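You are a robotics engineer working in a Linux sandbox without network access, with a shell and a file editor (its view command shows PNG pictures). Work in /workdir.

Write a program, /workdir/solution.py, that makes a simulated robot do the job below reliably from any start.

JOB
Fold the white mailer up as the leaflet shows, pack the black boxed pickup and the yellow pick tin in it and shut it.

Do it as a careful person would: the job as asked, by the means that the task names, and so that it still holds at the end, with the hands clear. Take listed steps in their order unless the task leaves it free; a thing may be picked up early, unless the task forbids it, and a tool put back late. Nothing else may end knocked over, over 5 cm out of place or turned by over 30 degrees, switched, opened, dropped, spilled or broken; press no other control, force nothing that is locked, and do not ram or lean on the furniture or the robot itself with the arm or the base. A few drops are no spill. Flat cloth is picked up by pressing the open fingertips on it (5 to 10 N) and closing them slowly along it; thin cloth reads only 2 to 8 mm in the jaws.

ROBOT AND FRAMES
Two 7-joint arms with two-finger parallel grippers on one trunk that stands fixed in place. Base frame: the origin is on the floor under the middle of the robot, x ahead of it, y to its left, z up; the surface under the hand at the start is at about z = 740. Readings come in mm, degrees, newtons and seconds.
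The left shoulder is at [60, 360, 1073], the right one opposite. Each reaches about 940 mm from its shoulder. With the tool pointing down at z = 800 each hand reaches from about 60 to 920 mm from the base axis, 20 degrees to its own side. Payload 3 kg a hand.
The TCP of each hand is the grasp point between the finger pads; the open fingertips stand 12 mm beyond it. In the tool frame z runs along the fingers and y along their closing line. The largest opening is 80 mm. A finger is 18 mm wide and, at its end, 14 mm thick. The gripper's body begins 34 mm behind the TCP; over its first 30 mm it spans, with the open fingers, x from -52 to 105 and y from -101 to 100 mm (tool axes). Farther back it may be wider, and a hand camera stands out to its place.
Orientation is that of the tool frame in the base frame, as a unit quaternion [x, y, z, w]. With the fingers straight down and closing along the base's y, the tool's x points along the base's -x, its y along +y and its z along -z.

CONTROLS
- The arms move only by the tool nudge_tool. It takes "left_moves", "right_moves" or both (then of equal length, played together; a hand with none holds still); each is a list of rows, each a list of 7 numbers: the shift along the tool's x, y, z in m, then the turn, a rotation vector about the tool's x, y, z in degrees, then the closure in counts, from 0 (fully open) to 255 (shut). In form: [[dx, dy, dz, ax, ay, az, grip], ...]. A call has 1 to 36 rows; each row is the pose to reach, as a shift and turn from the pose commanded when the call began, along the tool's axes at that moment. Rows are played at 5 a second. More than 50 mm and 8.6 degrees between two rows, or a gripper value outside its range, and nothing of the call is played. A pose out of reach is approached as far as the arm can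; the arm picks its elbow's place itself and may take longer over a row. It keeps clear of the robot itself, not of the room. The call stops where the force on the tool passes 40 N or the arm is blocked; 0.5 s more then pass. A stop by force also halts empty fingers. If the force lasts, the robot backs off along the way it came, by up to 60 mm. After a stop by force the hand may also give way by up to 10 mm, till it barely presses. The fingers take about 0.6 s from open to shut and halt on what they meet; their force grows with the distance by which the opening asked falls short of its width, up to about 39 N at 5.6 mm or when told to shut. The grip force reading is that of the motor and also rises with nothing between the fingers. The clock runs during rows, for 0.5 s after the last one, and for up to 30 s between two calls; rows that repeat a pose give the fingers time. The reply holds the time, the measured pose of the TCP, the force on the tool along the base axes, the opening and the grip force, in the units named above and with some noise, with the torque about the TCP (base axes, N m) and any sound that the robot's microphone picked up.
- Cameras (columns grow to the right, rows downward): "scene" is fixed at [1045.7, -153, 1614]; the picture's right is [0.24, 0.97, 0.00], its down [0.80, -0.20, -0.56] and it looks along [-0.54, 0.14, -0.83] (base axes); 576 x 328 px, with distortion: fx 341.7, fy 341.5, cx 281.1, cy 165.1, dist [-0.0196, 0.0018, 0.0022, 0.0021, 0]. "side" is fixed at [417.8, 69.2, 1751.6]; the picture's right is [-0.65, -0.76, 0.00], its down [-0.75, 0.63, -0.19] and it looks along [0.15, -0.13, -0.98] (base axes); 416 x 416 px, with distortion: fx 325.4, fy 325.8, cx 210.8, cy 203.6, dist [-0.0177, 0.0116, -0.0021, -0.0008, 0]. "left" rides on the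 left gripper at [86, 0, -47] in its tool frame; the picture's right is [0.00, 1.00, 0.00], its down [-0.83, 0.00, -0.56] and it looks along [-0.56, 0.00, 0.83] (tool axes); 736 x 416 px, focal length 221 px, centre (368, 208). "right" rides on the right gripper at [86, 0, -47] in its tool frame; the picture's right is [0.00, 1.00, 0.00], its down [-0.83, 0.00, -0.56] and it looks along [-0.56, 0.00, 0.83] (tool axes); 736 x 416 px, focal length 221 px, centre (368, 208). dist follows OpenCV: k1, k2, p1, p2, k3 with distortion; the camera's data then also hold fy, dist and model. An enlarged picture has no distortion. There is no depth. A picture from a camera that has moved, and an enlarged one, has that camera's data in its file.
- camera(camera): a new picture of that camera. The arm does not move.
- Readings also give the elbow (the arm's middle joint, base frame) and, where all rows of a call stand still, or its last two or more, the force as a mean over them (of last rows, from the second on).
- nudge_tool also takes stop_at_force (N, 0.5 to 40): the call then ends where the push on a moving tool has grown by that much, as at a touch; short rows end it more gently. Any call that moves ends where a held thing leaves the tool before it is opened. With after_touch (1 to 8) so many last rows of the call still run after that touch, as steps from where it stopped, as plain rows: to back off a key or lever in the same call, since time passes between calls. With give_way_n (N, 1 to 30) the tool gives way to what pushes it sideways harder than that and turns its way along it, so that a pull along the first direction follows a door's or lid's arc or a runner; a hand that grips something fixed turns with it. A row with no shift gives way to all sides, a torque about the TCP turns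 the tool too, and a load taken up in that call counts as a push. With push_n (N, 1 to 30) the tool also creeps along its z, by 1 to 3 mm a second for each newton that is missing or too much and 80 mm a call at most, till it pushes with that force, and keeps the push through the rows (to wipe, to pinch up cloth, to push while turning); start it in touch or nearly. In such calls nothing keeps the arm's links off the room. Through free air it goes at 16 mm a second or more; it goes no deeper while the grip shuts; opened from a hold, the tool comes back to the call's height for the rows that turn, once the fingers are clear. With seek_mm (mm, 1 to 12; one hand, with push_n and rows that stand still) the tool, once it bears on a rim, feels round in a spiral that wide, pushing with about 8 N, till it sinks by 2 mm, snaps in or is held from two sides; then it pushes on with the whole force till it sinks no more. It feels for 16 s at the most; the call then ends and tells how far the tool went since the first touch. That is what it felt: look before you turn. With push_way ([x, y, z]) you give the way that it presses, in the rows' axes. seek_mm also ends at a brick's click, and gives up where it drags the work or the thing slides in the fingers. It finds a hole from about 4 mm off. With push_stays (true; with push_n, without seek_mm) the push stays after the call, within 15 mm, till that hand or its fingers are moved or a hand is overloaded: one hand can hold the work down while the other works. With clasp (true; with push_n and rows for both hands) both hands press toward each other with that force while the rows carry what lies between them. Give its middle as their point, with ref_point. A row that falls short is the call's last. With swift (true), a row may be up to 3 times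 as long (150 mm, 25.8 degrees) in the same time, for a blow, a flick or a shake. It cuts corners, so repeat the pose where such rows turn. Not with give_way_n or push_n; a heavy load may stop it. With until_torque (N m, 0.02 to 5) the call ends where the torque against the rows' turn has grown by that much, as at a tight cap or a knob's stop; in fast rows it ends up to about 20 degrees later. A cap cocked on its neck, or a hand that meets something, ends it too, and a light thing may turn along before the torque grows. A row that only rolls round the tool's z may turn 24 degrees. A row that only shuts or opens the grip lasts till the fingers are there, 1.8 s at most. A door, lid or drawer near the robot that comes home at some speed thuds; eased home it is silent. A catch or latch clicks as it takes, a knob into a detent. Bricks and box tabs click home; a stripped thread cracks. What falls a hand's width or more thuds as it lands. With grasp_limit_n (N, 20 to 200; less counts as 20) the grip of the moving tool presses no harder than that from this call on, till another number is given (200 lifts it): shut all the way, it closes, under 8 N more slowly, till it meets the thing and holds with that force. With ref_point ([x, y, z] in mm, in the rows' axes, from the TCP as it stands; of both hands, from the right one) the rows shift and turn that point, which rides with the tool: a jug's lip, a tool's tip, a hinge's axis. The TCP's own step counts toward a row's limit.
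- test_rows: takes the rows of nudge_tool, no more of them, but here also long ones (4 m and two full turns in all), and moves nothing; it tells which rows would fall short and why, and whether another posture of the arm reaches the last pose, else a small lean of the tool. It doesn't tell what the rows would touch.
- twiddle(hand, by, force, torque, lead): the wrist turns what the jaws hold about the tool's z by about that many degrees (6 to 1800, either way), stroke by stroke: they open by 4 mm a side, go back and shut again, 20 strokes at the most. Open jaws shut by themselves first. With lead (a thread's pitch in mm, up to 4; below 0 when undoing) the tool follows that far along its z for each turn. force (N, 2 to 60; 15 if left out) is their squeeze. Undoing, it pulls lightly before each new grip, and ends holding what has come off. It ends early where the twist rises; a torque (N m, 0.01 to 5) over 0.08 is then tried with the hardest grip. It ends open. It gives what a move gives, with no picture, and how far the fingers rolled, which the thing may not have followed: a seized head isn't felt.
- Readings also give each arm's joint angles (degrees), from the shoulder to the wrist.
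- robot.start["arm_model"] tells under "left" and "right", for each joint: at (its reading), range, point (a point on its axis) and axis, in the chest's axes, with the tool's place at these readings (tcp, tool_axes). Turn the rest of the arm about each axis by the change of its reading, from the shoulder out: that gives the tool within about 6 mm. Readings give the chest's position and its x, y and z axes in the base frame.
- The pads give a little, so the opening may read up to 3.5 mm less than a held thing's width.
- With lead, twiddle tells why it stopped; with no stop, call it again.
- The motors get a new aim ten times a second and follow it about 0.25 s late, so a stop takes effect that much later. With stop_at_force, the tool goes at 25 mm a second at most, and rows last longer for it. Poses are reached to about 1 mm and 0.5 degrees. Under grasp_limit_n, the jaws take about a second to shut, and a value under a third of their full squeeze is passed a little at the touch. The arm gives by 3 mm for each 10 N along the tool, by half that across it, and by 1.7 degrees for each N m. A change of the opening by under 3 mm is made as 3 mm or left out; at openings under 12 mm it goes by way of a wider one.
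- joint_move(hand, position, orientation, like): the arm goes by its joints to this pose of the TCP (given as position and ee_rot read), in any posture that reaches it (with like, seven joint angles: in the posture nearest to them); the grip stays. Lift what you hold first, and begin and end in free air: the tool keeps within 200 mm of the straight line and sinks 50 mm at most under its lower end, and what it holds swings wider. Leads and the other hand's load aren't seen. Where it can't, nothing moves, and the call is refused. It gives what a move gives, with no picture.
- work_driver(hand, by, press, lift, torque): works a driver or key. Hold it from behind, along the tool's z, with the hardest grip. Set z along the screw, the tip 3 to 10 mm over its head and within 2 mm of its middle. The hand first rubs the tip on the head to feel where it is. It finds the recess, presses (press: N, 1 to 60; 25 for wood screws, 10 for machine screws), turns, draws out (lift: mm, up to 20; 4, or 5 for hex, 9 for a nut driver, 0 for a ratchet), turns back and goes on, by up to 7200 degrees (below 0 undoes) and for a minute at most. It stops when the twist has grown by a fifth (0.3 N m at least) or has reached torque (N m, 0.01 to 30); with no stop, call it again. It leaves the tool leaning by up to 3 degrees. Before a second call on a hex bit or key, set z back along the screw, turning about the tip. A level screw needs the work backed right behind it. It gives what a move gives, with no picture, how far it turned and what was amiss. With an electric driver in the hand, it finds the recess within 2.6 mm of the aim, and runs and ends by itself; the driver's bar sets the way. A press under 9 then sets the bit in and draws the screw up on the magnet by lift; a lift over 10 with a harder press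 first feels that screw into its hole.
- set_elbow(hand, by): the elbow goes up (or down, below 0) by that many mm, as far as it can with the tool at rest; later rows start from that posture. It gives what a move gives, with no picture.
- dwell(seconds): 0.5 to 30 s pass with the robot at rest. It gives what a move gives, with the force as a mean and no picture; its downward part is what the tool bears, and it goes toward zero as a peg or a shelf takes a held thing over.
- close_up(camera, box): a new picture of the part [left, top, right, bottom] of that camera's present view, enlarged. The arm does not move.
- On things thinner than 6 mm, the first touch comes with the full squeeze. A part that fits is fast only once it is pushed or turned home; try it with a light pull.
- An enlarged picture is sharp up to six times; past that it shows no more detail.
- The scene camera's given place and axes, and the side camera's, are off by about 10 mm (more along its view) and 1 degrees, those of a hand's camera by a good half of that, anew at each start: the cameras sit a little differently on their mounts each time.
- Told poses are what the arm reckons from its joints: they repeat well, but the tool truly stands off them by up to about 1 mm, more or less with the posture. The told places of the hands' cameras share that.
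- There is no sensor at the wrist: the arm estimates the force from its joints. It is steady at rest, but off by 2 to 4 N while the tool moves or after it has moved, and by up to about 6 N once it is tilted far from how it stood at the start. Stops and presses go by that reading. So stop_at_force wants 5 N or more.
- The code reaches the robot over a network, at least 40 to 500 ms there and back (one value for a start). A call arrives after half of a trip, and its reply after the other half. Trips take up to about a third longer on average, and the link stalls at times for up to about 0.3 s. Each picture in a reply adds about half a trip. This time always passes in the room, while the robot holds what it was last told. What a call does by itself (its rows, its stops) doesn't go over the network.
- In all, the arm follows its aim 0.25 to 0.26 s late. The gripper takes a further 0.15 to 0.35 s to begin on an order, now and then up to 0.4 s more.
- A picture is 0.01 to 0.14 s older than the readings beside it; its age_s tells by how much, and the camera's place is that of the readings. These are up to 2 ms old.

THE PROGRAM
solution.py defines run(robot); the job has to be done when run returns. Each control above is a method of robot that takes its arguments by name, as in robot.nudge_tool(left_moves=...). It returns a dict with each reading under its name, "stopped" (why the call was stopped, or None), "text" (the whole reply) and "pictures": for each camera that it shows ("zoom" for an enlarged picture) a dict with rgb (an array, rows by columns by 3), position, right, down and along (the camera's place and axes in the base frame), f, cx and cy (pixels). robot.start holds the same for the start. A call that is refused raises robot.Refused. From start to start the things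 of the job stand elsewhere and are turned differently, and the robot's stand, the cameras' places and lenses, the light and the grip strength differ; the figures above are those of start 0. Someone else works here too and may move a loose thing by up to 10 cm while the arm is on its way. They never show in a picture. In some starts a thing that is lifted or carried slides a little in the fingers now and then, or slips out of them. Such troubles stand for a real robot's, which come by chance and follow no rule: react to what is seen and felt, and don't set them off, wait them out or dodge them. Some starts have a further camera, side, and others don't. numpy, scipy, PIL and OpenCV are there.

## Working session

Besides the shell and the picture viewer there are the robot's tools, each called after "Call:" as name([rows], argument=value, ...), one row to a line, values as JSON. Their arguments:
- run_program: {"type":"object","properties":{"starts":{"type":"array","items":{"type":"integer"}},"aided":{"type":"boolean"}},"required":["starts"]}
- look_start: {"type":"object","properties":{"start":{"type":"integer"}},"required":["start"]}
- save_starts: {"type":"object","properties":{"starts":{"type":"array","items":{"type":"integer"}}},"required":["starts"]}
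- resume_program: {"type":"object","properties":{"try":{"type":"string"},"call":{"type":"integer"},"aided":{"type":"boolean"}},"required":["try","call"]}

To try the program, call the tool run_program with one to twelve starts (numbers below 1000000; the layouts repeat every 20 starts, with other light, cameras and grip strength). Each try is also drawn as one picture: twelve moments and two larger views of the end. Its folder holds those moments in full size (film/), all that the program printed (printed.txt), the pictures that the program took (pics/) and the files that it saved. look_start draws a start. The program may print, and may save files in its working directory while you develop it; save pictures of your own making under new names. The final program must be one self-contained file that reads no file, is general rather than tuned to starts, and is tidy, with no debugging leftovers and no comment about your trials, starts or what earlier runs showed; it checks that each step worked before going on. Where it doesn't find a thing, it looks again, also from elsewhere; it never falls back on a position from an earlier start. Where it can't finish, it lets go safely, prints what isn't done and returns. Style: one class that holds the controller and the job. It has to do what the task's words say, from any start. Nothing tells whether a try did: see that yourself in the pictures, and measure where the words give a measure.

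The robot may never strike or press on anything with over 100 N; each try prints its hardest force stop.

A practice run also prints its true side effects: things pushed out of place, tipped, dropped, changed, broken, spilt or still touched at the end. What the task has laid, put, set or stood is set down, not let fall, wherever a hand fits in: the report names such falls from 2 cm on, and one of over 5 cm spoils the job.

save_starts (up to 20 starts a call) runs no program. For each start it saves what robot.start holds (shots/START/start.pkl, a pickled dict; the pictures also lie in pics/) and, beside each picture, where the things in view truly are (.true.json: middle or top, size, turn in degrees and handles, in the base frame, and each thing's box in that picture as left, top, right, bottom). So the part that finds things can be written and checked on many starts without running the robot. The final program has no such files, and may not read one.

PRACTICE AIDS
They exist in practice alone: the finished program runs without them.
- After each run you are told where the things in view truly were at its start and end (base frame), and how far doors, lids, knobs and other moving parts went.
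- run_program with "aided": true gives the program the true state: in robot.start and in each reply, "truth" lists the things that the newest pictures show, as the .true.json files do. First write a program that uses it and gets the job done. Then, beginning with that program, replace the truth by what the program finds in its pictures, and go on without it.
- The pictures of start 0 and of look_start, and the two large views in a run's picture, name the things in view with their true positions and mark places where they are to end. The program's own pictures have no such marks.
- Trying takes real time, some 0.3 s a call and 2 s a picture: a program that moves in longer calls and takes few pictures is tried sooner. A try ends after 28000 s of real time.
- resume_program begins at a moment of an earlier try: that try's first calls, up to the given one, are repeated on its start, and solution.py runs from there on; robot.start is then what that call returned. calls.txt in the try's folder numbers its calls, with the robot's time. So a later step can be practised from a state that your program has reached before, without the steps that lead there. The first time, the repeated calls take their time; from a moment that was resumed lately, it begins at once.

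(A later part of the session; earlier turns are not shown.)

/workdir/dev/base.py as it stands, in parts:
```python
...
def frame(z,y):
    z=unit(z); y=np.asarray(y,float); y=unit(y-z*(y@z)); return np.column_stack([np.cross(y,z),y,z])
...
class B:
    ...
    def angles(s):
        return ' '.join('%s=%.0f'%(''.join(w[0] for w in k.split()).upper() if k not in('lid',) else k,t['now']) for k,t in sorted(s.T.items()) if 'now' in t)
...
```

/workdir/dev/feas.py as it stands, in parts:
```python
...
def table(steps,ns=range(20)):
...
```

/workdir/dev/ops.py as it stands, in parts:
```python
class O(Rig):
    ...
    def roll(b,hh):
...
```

```bash
mkdir -p /workdir/src; cd /workdir; cat > src/a_geometry.py <<'E'
"""Fold the white mailer, pack the boxed pickup and the pick tin in it, and shut it.

Every step follows one pattern: look, work, let go, look again, and repeat the
work if the pictures do not show its result.  Looking fits a hinged model of the
mailer to the pictures of the two hand cameras.

Lengths are in mm, angles in degrees and forces in N.  The box frame has its
origin on the table under the middle of the mailer's base, u to the robot's
right, v toward the lid and w up.  A pose is (position, rotation, jaw opening).
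"""
from functools import lru_cache, partial

import cv2
import numpy as np
from numpy import interp
from scipy.spatial.transform import Rotation

HANDS = ("left", "right")
OTHER = {"left": "right", "right": "left"}
SIDE = {"left": -1, "right": 1}
UP = np.array([0.0, 0.0, 1.0])
TABLE = 740.0
CARD = 2.7
PICKUP, TIN = "pickup", "pick tin"
ITEM_SIZE = {PICKUP: (88, 40, 18), TIN: (49, 49, 16)}


# ---------------------------------------------------------------- geometry

def vec(x, y, z=0):
    return np.array([x, y, z], float)


def unit(v):
    return v / np.linalg.norm(v, axis=-1, keepdims=True)


def cross(a, b):
    return vec(a[1] * b[2] - a[2] * b[1], a[2] * b[0] - a[0] * b[2], a[0] * b[1] - a[1] * b[0])


def sin(angle):
    return np.sin(np.radians(angle))


def cos(angle):
    return np.cos(np.radians(angle))


def turn(axis, angle):
    return cv2.Rodrigues(axis * np.radians(angle))[0]


def rotvec(rotation):
    return Rotation.from_matrix(rotation).as_rotvec(degrees=True)


def lean(toward, angle):
    """The rotation that tips the vertical toward a level unit vector."""
    return turn(cross(UP, toward), angle)


def downward(x_axis):
    """The tool's rotation with the fingers down and the camera toward x_axis."""
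    return np.column_stack([x_axis, cross(-UP, x_axis), -UP])


def blend(a, b, fractions):
    """Positions and rotations at fractions of the way from pose a to pose b."""
    change = rotvec(a[1].T @ b[1])
    return [(a[0] + (b[0] - a[0]) * f, a[1] @ turn(change, f)) for f in fractions]


def fractions(a, b, step, turn_step):
    """Even fractions that cut the way from pose a to pose b into small enough steps."""
    count = max(np.linalg.norm(b[0] - a[0]) / step, np.linalg.norm(rotvec(a[1].T @ b[1])) / turn_step)
    count = max(1, int(np.ceil(count - 1e-6)))
    return np.arange(1, count + 1) / count


def span(start, end, step):
    """Values from start to end, both included, at most step apart."""
    return np.linspace(start, end, int(abs(end - start) / step) + 2)


def box_distance(boxes, points):
    """The least signed distance from points to boxes, given as (low, high) for x, y and z."""
    if not len(points):
        return np.inf
    return box_distances(boxes, points).min()


def box_distances(boxes, points):
    d = np.maximum(boxes[:, ::2] - points[:, None], points[:, None] - boxes[:, 1::2])
    return (np.linalg.norm(np.maximum(d, 0), axis=2) + np.minimum(d.max(2), 0)).min(1)


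# ---------------------------------------------------------------- the hands

TIP = vec(0, 0, 11.6)
HALF_FINGER, FINGER = 8.7, 13.5
CAMERA = vec(86, 0, -47)
HAND_BODY = np.array([
    [-20, 20, -103, 103, -100, -34], [-32, 32, -100, 100, -112, -85], [-53, -20, -18, 18, -82, -42],
    [72, 112, -15, 15, -82, -46], [20, 72, -10, 10, -95, -70],
    [-40, 40, -40, 40, -260, -100], [-25, 25, 40, 90, -155, -115]], float)


def hand_boxes(opening):
    """The hand as boxes in the tool frame."""
    y = opening / 2
    return np.vstack([HAND_BODY, [
        [-10, 10, y, y + 22, -34, -10], [-10, 10, -y - 22, -y, -34, -10],
        [-HALF_FINGER, HALF_FINGER, y, y + FINGER, -10, TIP[2]],
        [-HALF_FINGER, HALF_FINGER, -y - FINGER, -y, -10, TIP[2]]]])


@lru_cache(maxsize=None)
def hand_points(opening):
    """Points along the edges of the hand's boxes, for a whole number of mm of opening."""
    points = []
    for box in hand_boxes(opening):
        grid = np.meshgrid(*[span(box[2 * i], box[2 * i + 1], 18) for i in range(3)])
        grid = np.stack(grid, -1).reshape(-1, 3)
        points.append(grid[(np.isclose(grid, box[::2]) | np.isclose(grid, box[1::2])).sum(1) >= 2])
    return np.vstack(points)


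def hand_height(position, rotation, opening):
    """Height of the hand's lowest point over the table."""
    return (hand_points(round(opening)) @ rotation[2]).min() + position[2] - TABLE


def leading_corner(rotation, direction):
    """The point of the shut fingertips (tool frame) that leads along a direction."""
    d = np.clip(30 * rotation.T @ direction, -1, 1)
    return TIP + vec(HALF_FINGER * d[0], FINGER * d[1])


# ---------------------------------------------------------------- the arms

JOINT_RANGE = np.array([[-164, 164], [-99, 99], [-164, 164], [6, 174], [-164, 164], [-33, 179], [-209, 119]])
JOINT_POINTS = np.array([[0, 0, 0], [0, 0, 0], [0, 0, 316], [82.5, 0, 316], [0, 0, 700], [0, 0, 700], [-88, 0, 807]])
SHOULDER = {hand: vec(60, -360 * SIDE[hand], 1073) for hand in HANDS}
LINK_BALLS = [  # joint that carries them, first and last middle on the left arm, number, radius
    (3, (82.5, 0, 316), (0, 0, 407), 3, 60), (4, (0, 0, 407), (0, 0, 487), 3, 55),
    (4, (0, -60, 527), (0, -85, 700), 6, 45), (5, (0, 0, 700), (-88, 0, 700), 3, 52),
    (5, (-88, 0, 662), (-88, 0, 727), 2, 45), (6, (-88, 0, 757), (-88, 0, 797), 2, 45)]
BALL_MIDDLES = {hand: [(joint, np.linspace(a, b, n) * [1, -SIDE[hand], 1]) for joint, a, b, n, _ in LINK_BALLS]
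                for hand in HANDS}
BALL_RADIUS = np.concatenate([[radius] * n for *_, n, radius in LINK_BALLS])
FOREARM = 12  # so many of the balls make up the forearm


def arm_frames(hand, joints):
    """Tool position and rotation, the joints' points and axes, and the links' frames."""
    rotation, shift = np.eye(3), SHOULDER[hand]
    points, axes, links = [], [], []
    for i, (point, angle) in enumerate(zip(JOINT_POINTS, joints)):
        axis = vec(0, 1) if i % 2 else SIDE[hand] * UP
        points.append(rotation @ point + shift)
        axes.append(rotation @ axis)
        rotation = rotation @ turn(axis, angle)
        shift = points[-1] - rotation @ point
        links.append((rotation, shift))
    return rotation @ vec(-88, 0, 907) + shift, rotation, np.array(points), np.array(axes), links


def arm_shape(hand, joints):
    """Tool position and rotation, and the middles of the balls that stand for the links."""
    position, rotation, _, _, links = arm_frames(hand, joints)
    return position, rotation, np.vstack([m @ links[i][0].T + links[i][1] for i, m in BALL_MIDDLES[hand]])


def track(hand, joints, position, rotation):
    """The joint angles after a short move of the tool, with the least change as the robot does it."""
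    for _ in range(3):
        tool, attitude, points, axes, _ = arm_frames(hand, joints)
        error = np.r_[(position - tool) / 1000, 0.3 * cv2.Rodrigues(rotation @ attitude.T)[0].ravel()]
        if np.abs(error).max() < 2e-4:
            break
        jacobian = np.vstack([np.cross(axes, tool - points).T / 1000, 0.3 * axes.T])
        joints = joints + np.degrees(jacobian.T @ np.linalg.solve(jacobian @ jacobian.T + 1e-5 * np.eye(6), error))
    return joints


def joint_slack(joints):
    return np.minimum(joints - JOINT_RANGE[:, 0], JOINT_RANGE[:, 1] - joints).min()


def postures(hand, position, rotation):
    """(joint angles, the elbow's swivel outward) for the postures that reach a pose."""
    side = SIDE[hand]
    reach = position - SHOULDER[hand]
    bearing = np.degrees(np.arctan2(reach[1], reach[0]))
    heading = np.degrees(np.arctan2(-rotation[1, 0], -rotation[0, 0]))
    first = np.array([bearing * side, 20, 0, 125, 0, 35, ((bearing - heading) * side + 225) % 360 - 225])
    start, goal = arm_frames(hand, first)[:2], (position, rotation)
    for pose in blend(start, goal, fractions(start, goal, 80, 20)) + [goal]:
        first = track(hand, first, *pose)
    if np.linalg.norm(arm_frames(hand, first)[0] - position) > 2:
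        return []
    found = []
    for way in (1, -1):
        joints, drift = first, vec(way, 0) @ np.eye(3, 7)
        for i in range(26):
            tool, _, points, axes, _ = arm_frames(hand, joints)
            line, elbow = unit(points[4] - points[0]), points[3] - points[0]
            above = unit(UP - line * line[2])
            swivel = np.degrees(np.arctan2(-side * elbow @ cross(above, line), elbow @ above))
            wrapped = np.r_[joints[:6], (joints[6] + 225) % 360 - 225]
            if not -30 < swivel < 80:
                if i:
                    break
            elif joint_slack(wrapped) > 3 and all(np.abs(wrapped - other).max() > 9 for other, _ in found):
                found.append((wrapped, swivel))
            free = np.linalg.svd(np.vstack([np.cross(axes, tool - points).T / 1000, axes.T]))[2][-1]
            drift = free * np.sign(free @ drift)
            joints = track(hand, joints + 14 * drift, position, rotation)
    return found


def courses(hand, poses):
    """For each posture that can go on through all poses: its start, slack, swivel and shapes."""
    found = []
    for start, swivel in postures(hand, *poses[0][:2]):
        joints, slack, shapes = start, joint_slack(start), [arm_shape(hand, start)]
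        for a, b in zip(poses, poses[1:]):
            for pose in blend(a, b, fractions(a, b, 60, 15)):
                joints = track(hand, joints, *pose)
            slack = min(slack, joint_slack(joints))
            shapes.append(arm_shape(hand, joints))
        if all(np.linalg.norm(shape[0] - pose[0]) < 2 for shape, pose in zip(shapes, poses)):
            found.append((start, slack, swivel, shapes))
    return found


def forearm_gap(a, b):
    """The least gap between either arm's forearm and the other arm, for two arm shapes."""
    gaps = []
    for (_, _, balls), (position, rotation, others) in ((a, b), (b, a)):
        balls, radius = balls[:FOREARM], BALL_RADIUS[:FOREARM]
        gaps.append((box_distances(HAND_BODY[:5], (balls - position) @ rotation) - radius).min() + 10)
        gaps.append((np.linalg.norm(balls[:, None] - others, axis=2) - radius[:, None] - BALL_RADIUS).min())
    return min(gaps)


def hand_gap(a, b):
    """The least gap between the hands at two poses."""
    if np.linalg.norm(a[0] - b[0]) > 400:
        return np.inf
    return min(box_distance(hand_boxes(q[2]), (hand_points(round(p[2])) @ p[1].T + p[0] - q[0]) @ q[1])
               for p, q in ((a, b), (b, a)))


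def course_merit(course, other_shape):
    _, slack, swivel, shapes = course
    gap = min(forearm_gap(shape, other_shape) for shape in shapes)
    return min(gap - 25, 3 * (slack - 4), 45) - 0.1 * abs(swivel - 20)


# ---------------------------------------------------------------- the mailer

def build_panels():
    """name: (parent, the crease's distance from the middle, outward direction, outline when flat)."""
    def mirror(outline, su, sv=1):
        return [(su * u, sv * v) for u, v in outline]

    def across_u(half):
        return half + mirror(half[::-1], -1)

    def across_v(half):
        return half + mirror(half[::-1], 1, -1)

    panels = {
        "base": (None, 0, vec(0, 0), across_u([(88, -54), (88, 54)])),
        "front wall": ("base", 54, vec(0, -1), across_u([(4, -102.8), (8.7, -106.6), (10.5, -112.5),
                                                         (85.2, -112.5), (85.2, -54)])),
        "back wall": ("base", 54, vec(0, 1), across_u([(85.2, 54), (85.2, 113)])),
        "lid": ("back wall", 113, vec(0, 1), across_u([(77.4, 113), (77.4, 217)])),
        "tuck flap": ("lid", 217, vec(0, 1), across_u([(72.3, 217), (72.3, 245), (69, 257.5), (59.8, 266.7),
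                                                       (47.3, 270)]))}
    ear = [(85, 57), (130.5, 57), (134.5, 61), (134.5, 96), (110, 109), (85, 111)]
    wing = [(77.4, 114), (88, 116), (100, 125), (110, 135), (126.5, 158), (126.5, 193), (77.4, 210)]
    for name, side in SIDE.items():
        for part, parent, crease, outline in (
                ("front ear", "front wall", 85, mirror(ear, 1, -1)),
                ("back ear", "back wall", 85, ear),
                ("lid wing", "lid", 77.4, wing),
                ("outer wall", "base", 88, across_v([(88, 55.3), (147.3, 55.3)])),
                ("wall top", f"{name} outer wall", 147.3, across_v([(147.3, 51.3), (154.3, 51.3)])),
                ("inner wall", f"{name} wall top", 154.3, across_v([(154.3, 51.3), (210.7, 48.3)]))):
            panels[f"{name} {part}"] = (parent, crease, vec(side, 0), mirror(outline, side))
    return panels


PANELS = build_panels()
HINGES = list(PANELS)[1:]


def side_wall(side):
    """The three hinges of a side wall, from the base outward."""
    return [f"{side} outer wall", f"{side} wall top", f"{side} inner wall"]


def panel_frames(angles):
    """Each panel's rotation and shift from where it lies flat, in the box frame."""
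    frames = {"base": (np.eye(3), np.zeros(3))}
    for name in HINGES:
        parent, crease, outward, _ = PANELS[name]
        rotation, shift = frames[parent]
        fold = turn(cross(outward, UP), angles.get(name, 0))
        pivot = crease * outward + UP * CARD / 2
        frames[name] = (rotation @ fold, shift + rotation @ (pivot - fold @ pivot))
    return frames


def sample_panels():
    """Points on the flat mailer: along the outlines (with their outward normals) and inside them."""
    rim, normals, rim_panel, inner, inner_panel = [], [], [], [], []
    for index, (_, _, _, outline) in enumerate(PANELS.values()):
        corners = np.array(outline, np.float32)
        sense = np.sign(cv2.contourArea(corners, True))
        for a, b in zip(corners, np.roll(corners, -1, 0)):
            count = int(np.linalg.norm(b - a) / 7) + 1
            rim += [vec(*(a + (b - a) * (i + 0.5) / count), CARD / 2) for i in range(count)]
            normals += [sense * unit(vec(b[1] - a[1], a[0] - b[0]))] * count
            rim_panel += [index] * count
        low, high = corners.min(0), corners.max(0)
        for u in np.arange(low[0] + 7, high[0] - 4, 14):
            for v in np.arange(low[1] + 7, high[1] - 4, 14):
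                if cv2.pointPolygonTest(corners, (float(u), float(v)), True) > 3:
                    inner.append(vec(u, v, CARD / 2))
                    inner_panel.append(index)
    return map(np.array, (rim, normals, rim_panel, inner, inner_panel))


RIM, RIM_NORMAL, RIM_PANEL, INNER, INNER_PANEL = sample_panels()


def stacked_frames(angles, origin, axes):
    """The rotations and shifts of all panels as arrays, for a box frame with this origin and these axes."""
    rotations, shifts = map(np.array, zip(*panel_frames(angles).values()))
    return axes @ rotations, shifts @ axes.T + origin


def place(frames, points, panels):
    """Where points of the flat mailer are, given the frames of their panels."""
    return np.einsum("nij,nj->ni", frames[0][panels], points) + frames[1][panels]


def card_points(angles, origin, axes):
    return place(stacked_frames(angles, origin, axes), np.vstack([RIM, INNER]), np.r_[RIM_PANEL, INNER_PANEL])


def item_outline(name):
    """The outline of an item seen from above, about its middle."""
    length, width, _ = ITEM_SIZE[name]
    if name == TIN:
        return np.array([vec(cos(a), sin(a)) * length / 2 for a in range(0, 360, 15)])
    corners = np.array([vec(1, 1), vec(-1, 1), vec(-1, -1), vec(1, -1)]) * vec(length, width) / 2
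    return np.vstack([np.linspace(a, b, 7)[1:] for a, b in zip(corners, np.roll(corners, 1, 0))])


E
cat > src/c_control.py <<'E'
class MailerPacker:
    """The controller and the job."""

    def __init__(self, robot):
        self.robot = robot
        self.reading = dict(robot.start)
        self.clicks = 0
        self.sent = {hand: self.pose(hand) for hand in HANDS}
        self.parked = set(HANDS)
        self.pinching = set()
        self.mount = {hand: np.zeros(6) for hand in HANDS}
        self.origin, self.yaw = None, None
        self.angles = dict.fromkeys(HINGES, 0.0)
        self.near, self.far = None, None  # the stretch of x that is known to be free table
        self.items = {}  # name: (position, yaw) of what lies on the table
        self.tabs = dict.fromkeys(HANDS, 0)
        self.packed = set()

    # ------------------------------------------------------------ readings and frames

    def call(self, control, **arguments):
        try:
            reply = getattr(self.robot, control)(**arguments)
        except self.robot.Refused as refusal:
            raise RuntimeError(f"{control} was refused: {refusal}") from refusal
        self.reading.update(reply)
        self.clicks += sum(line.count("click") for line in reply["text"].splitlines() if "heard" in line)
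        return reply

    def wait(self, seconds):
        self.call("dwell", seconds=seconds)

    def pose(self, hand):
        return (np.array(self.reading[hand + "_position"], float),
                Rotation.from_quat(self.reading[hand + "_ee_rot"]).as_matrix(),
                float(np.clip(self.reading[hand + "_width"], 0, 80)))

    def joints(self, hand):
        return np.array(self.reading[hand + "_joint angles"], float)

    def lift_force(self, hand):
        return self.reading[hand + "_force"][2]

    @property
    def axes(self):
        return turn(UP, self.yaw)

    def at(self, point, rotation, opening, contact=TIP):
        """The pose that puts a point of the tool on a point of the box frame."""
        rotation = self.axes @ rotation
        return self.origin + self.axes @ point - rotation @ contact, rotation, opening

    def where(self, hand, contact=TIP):
        """Where a point of the tool is in the box frame."""
        position, rotation, _ = self.pose(hand)
        return (position + rotation @ contact - self.origin) @ self.axes

    # ------------------------------------------------------------ moves

    def rows(self, ways, step, turn_step):
        """Cut the hands' ways into rows that slow down where a hand sinks toward the table."""
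        rows = {hand: [] for hand in ways}
        last = {hand: self.sent[hand] for hand in ways}
        for poses in zip(*ways.values()):
            goal = dict(zip(ways, poses))
            cuts = max((fractions(last[hand], goal[hand], step, turn_step) for hand in ways), key=len)
            for hand in ways:
                high, low = (hand_height(*pose[:2], goal[hand][2]) for pose in (last[hand], goal[hand]))
                if low < 60 and high - low > 6:
                    longest, cuts = cuts[0], [0]
                    while cuts[-1] < 1:
                        sink = max(6, 0.4 * (high + (low - high) * cuts[-1] - 20))
                        cuts.append(min(1, cuts[-1] + min(longest, sink / (high - low))))
                    cuts = cuts[1:]
            for hand in ways:
                rows[hand] += [(*pose, goal[hand][2]) for pose in blend(last[hand], goal[hand], cuts)]
            last = goal
        return rows

    def check_rows(self, rows, pressing):
        """Refuse rows that would drive a hand into the table or into the other hand."""
        for hand, poses in rows.items():
            floor = -14 if pressing else min(0.5, hand_height(*self.sent[hand]) - 3)
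            if min(hand_height(*pose) for pose in poses) < floor:
                raise RuntimeError("the move would hit the table")
            others = rows.get(OTHER[hand], [self.sent[OTHER[hand]]] * len(poses))
            least = min(-3, hand_gap(self.sent[hand], self.sent[OTHER[hand]]) - 1)
            if min(hand_gap(a, b) for a, b in zip(poses[::-2], others[::-2])) < least:
                raise RuntimeError("the hands would meet")

    def move(self, ways, step=45, turn_step=8, tolerant=False, **options):
        """Move one or both hands through poses.  Tells whether they got through without a stop.

        A stop that was not asked for is an error, unless the move is tolerant.
        """
        rows = self.rows(ways, step, turn_step)
        self.check_rows(rows, step <= 3 or "push_n" in options)
        lead, done, restarts = next(iter(rows.values())), 0, 0
        while done < len(lead):
            count, moves = min(36, len(lead) - done), {}
            for hand, poses in rows.items():
                position, rotation, _ = self.sent[hand]
                moves[hand] = [[*(p - position) @ rotation / 1000, *rotvec(rotation.T @ r), 255 * (1 - opening / 80)]
                               for p, r, opening in poses[done:done + count]]
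                count = next((i for i, row in enumerate(moves[hand]) if np.linalg.norm(row[3:6]) > 150), count)
            reply = self.call("nudge_tool", **options,
                              **{hand + "_moves": np.array(moves[hand][:count]).tolist() for hand in rows})
            stop = reply["stopped"] or ("a pose was out of reach" if "out of reach" in reply["text"] else None)
            if stop and "in row" in stop:
                count = int(np.clip(int(stop.split("in row")[1].split()[0].strip(":,")), 1, count))
            for hand, poses in rows.items():
                reached = poses[done + count - 1]
                self.sent[hand] = (*self.pose(hand)[:2], reached[2]) if stop or "push_n" in options else reached
            if not stop:
                done += count
            elif "left the tool" in stop and restarts < 4:
                done, restarts = done + count - 1, restarts + 1
            elif tolerant or ("stop_at_force" in options and "as much as was asked" in stop):
                return False
            else:
                raise RuntimeError(stop)
        return True

    def go(self, hand, poses, **options):
        return self.move({hand: poses}, **options)

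    def touch(self, hand, pose, force):
        """Creep toward a pose until the hand meets something."""
        self.go(hand, [pose], step=1.4, stop_at_force=force)

    def rise(self, hand, height, step=5):
        position, rotation, opening = self.sent[hand]
        self.go(hand, [(position + height * UP, rotation, opening)] * 3, step=step, tolerant=True)
        self.sent[hand] = (*self.pose(hand)[:2], opening)

    def bear_down(self, hand, force):
        """Press down, and keep pressing while the other hand works."""
        _, rotation, opening = self.sent[hand]
        reply = self.call("nudge_tool", push_n=force, push_stays=True, push_way=(-UP @ rotation).tolist(),
                          **{hand + "_moves": [[0] * 6 + [255 * (1 - opening / 80)]] * 3})
        self.sent[hand] = (*self.pose(hand)[:2], opening)
        if reply["stopped"]:
            raise RuntimeError(reply["stopped"])

    def swing_arm(self, hand, position, rotation, joints):
        """Go by the joints to a pose in free air."""
        reply = self.call("joint_move", hand=hand, position=position.tolist(), like=joints.tolist(),
                          orientation=Rotation.from_matrix(rotation).as_quat().tolist())
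        if reply["stopped"]:
            position, rotation, _ = self.pose(hand)
        self.sent[hand] = (position, rotation, self.sent[hand][2])
        if reply["stopped"]:
            raise RuntimeError(reply["stopped"])

    # ------------------------------------------------------------ ways through free air

    def item_points(self):
        points = [item_outline(name) @ turn(UP, yaw).T + position + ITEM_SIZE[name][2] * UP
                  for name, (position, yaw) in self.items.items()]
        return np.vstack(points + [np.zeros((0, 3))])

    def leaflet_gap(self, position, rotation):
        """The hand's gap to the leaflet's stand, which leans away from the end of the free table."""
        points = hand_points(80) @ rotation.T + position
        return (self.far + 0.6 * (points[:, 2] - TABLE) - points[:, 0]).min()

    def station(self, hand, rotation):
        """A place beside the work where a hand can turn freely."""
        x = min(self.origin[0] + 150, 620, self.far - 60)
        return vec(x, self.origin[1] - 300 * SIDE[hand], TABLE + 108 - hand_height(TABLE * UP, rotation, 80))

    def route(self, hand, joints, opening, away, reversible=False):
        """The clearest way from a posture to the station: (want of clearance, waypoints, last posture).

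        It begins with the shift `away`.  A reversible way also brings the arm back to that posture.
        """
        start, rotation = arm_frames(hand, joints)[:2]
        station, first, side = self.station(hand, rotation), start + self.axes @ away, SIDE[hand]
        card = card_points(self.angles, self.origin, self.axes)
        things, boxes = np.vstack([card[card[:, 2] > TABLE + 8], self.item_points()]), hand_boxes(opening)
        other = arm_shape(OTHER[hand], self.joints(OTHER[hand]))
        other_pose = (*other[:2], self.sent[OTHER[hand]][2])
        detours = [vec(0, 0), vec(0, -120 * side), vec(max(0, station[0] - first[0]), 0)]
        detours += [self.axes @ vec(u * side, v) for u, v in ((120, 0), (80, -80), (200, 0), (300, 0))]
        best = (np.inf,)
        for height in (90, 45, 150, 230, 300):
            for detour in detours:
                raised = vec(*first[:2], max(first[2], TABLE + height))
                way = [first, raised, raised + detour, vec(*station[:2], max(raised[2], station[2])), station]
                path = [p for a, b in zip([start] + way, way)
                        for p in np.linspace(a, b, int(np.linalg.norm(b - a) / 30) + 2)[1:]]
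                posture, want = joints, 0
                for position in path:
                    posture = track(hand, posture, position, rotation)
                    out = min(1, np.linalg.norm(position - start) / 60)
                    spare = min(hand_gap((position, rotation, opening), other_pose) - 10 * out,
                                forearm_gap(arm_shape(hand, posture), other) - 30,
                                2 * (joint_slack(posture) - 4),
                                box_distance(boxes, (things - position) @ rotation) - 8 * out + 2,
                                self.leaflet_gap(position, rotation) + 15 * (1 - out))
                    want = max(want, -out * spare)
                    if want >= best[0]:
                        break
                else:
                    for error in (-1.5, 1.5) * reversible:
                        back = posture + error * np.array([1, 0, -1, 0, 0, 0, 0])
                        for position in path[::-1] + [start]:
                            back = track(hand, back, position, rotation)
                        want = max(want, np.abs(back - joints).max() - 8)
                    best = min(best, (want, way, posture), key=lambda option: option[0])
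                if best[0] <= 0.5:
                    return best
        return best

    def enter(self, ways, away=vec(0, 0), partner=()):
        """Bring a hand to the first pose of the best of some ways, each (hand, poses); tells which.

        The arm's posture is chosen to suit the rest of the way, and to leave room
        for the other hand on the ways in `partner`.
        """
        options, items = [], self.item_points()
        for index, (hand, poses) in enumerate(ways):
            if min(box_distance(hand_boxes(o), (items - p) @ r) for p, r, o in poses) < 2:
                continue
            other = OTHER[hand]
            jobs = [courses(other, job) for job in partner]
            for course in courses(hand, poses):
                _, slack, swivel, shapes = course
                if jobs:
                    merit = min(max([course_merit(c, shapes[-1]) for c in job], default=-99) for job in jobs)
                    merit += 0.3 * min(3 * (slack - 4), 45) - 0.1 * abs(swivel - 20)
                else:
                    merit = course_merit(course, arm_shape(other, self.joints(other)))
                options.append((merit - 0.01 * abs(poses[0][0][1] + 200 * SIDE[hand]), index, course[0]))
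        if not options:
            raise RuntimeError("no arm gets there")
        best = (-np.inf,)
        for merit, index, joints in sorted(options, key=lambda option: -option[0])[:6]:
            if merit > best[0]:
                hand, poses = ways[index]
                want, way, posture = self.route(hand, joints, poses[0][2], away, reversible=True)
                best = max(best, (merit - 3 * want, index, way, posture), key=lambda option: option[0])
        _, index, way, posture = best
        hand, poses = ways[index]
        _, rotation, opening = poses[0]
        self.swing_arm(hand, way[-1], rotation, posture)
        self.parked.discard(hand)
        self.go(hand, [(position, rotation, opening) for position in way[-2::-1]] + poses[:1])
        return index

    def park(self, hand, away=vec(0, 0)):
        _, rotation, opening = self.sent[hand]
        way = self.route(hand, self.joints(hand), opening, away)[1]
        self.go(hand, [(position, rotation, opening) for position in way])
        self.parked.add(hand)

    def free_hands(self):
        """Let go of the card and take both hands to their stations, the holding one last."""
        for hand in sorted(set(HANDS) - self.parked, key=lambda h: (h in self.pinching, -self.pose(h)[0][2])):
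            position, rotation, opening = self.pose(hand)
            gripping = hand in self.pinching or (opening > 1.5 and self.reading[hand + "_grip_force"] > 5)
            if gripping:
                self.go(hand, [(position, rotation, min(80, opening + 27))] * 5, step=3, tolerant=True)
            self.rise(hand, *((45, 10) if gripping else (14, 5)))
            try:
                self.park(hand, vec(0, -70 * (hand in self.pinching)))
            except RuntimeError:
                self.rise(hand, max(20, TABLE + 250 - self.pose(hand)[0][2]), 20)
                self.park(hand)
            self.pinching.discard(hand)

E
grep -h "as much as was asked" -r runs/*/printed.txt runs/*/log.txt 2>/dev/null | head -1 | cut -c1-200; df -h /workdir | tail -1; du -sh runs
```

```text
STOP stopped in row 15 (right hand): the force on the tool changed by as much as was asked; the commanded pose now lies on the row's line, as far along as the tool got
/dev/vda        252G  1.9G   80G   3% /
432M	runs
```

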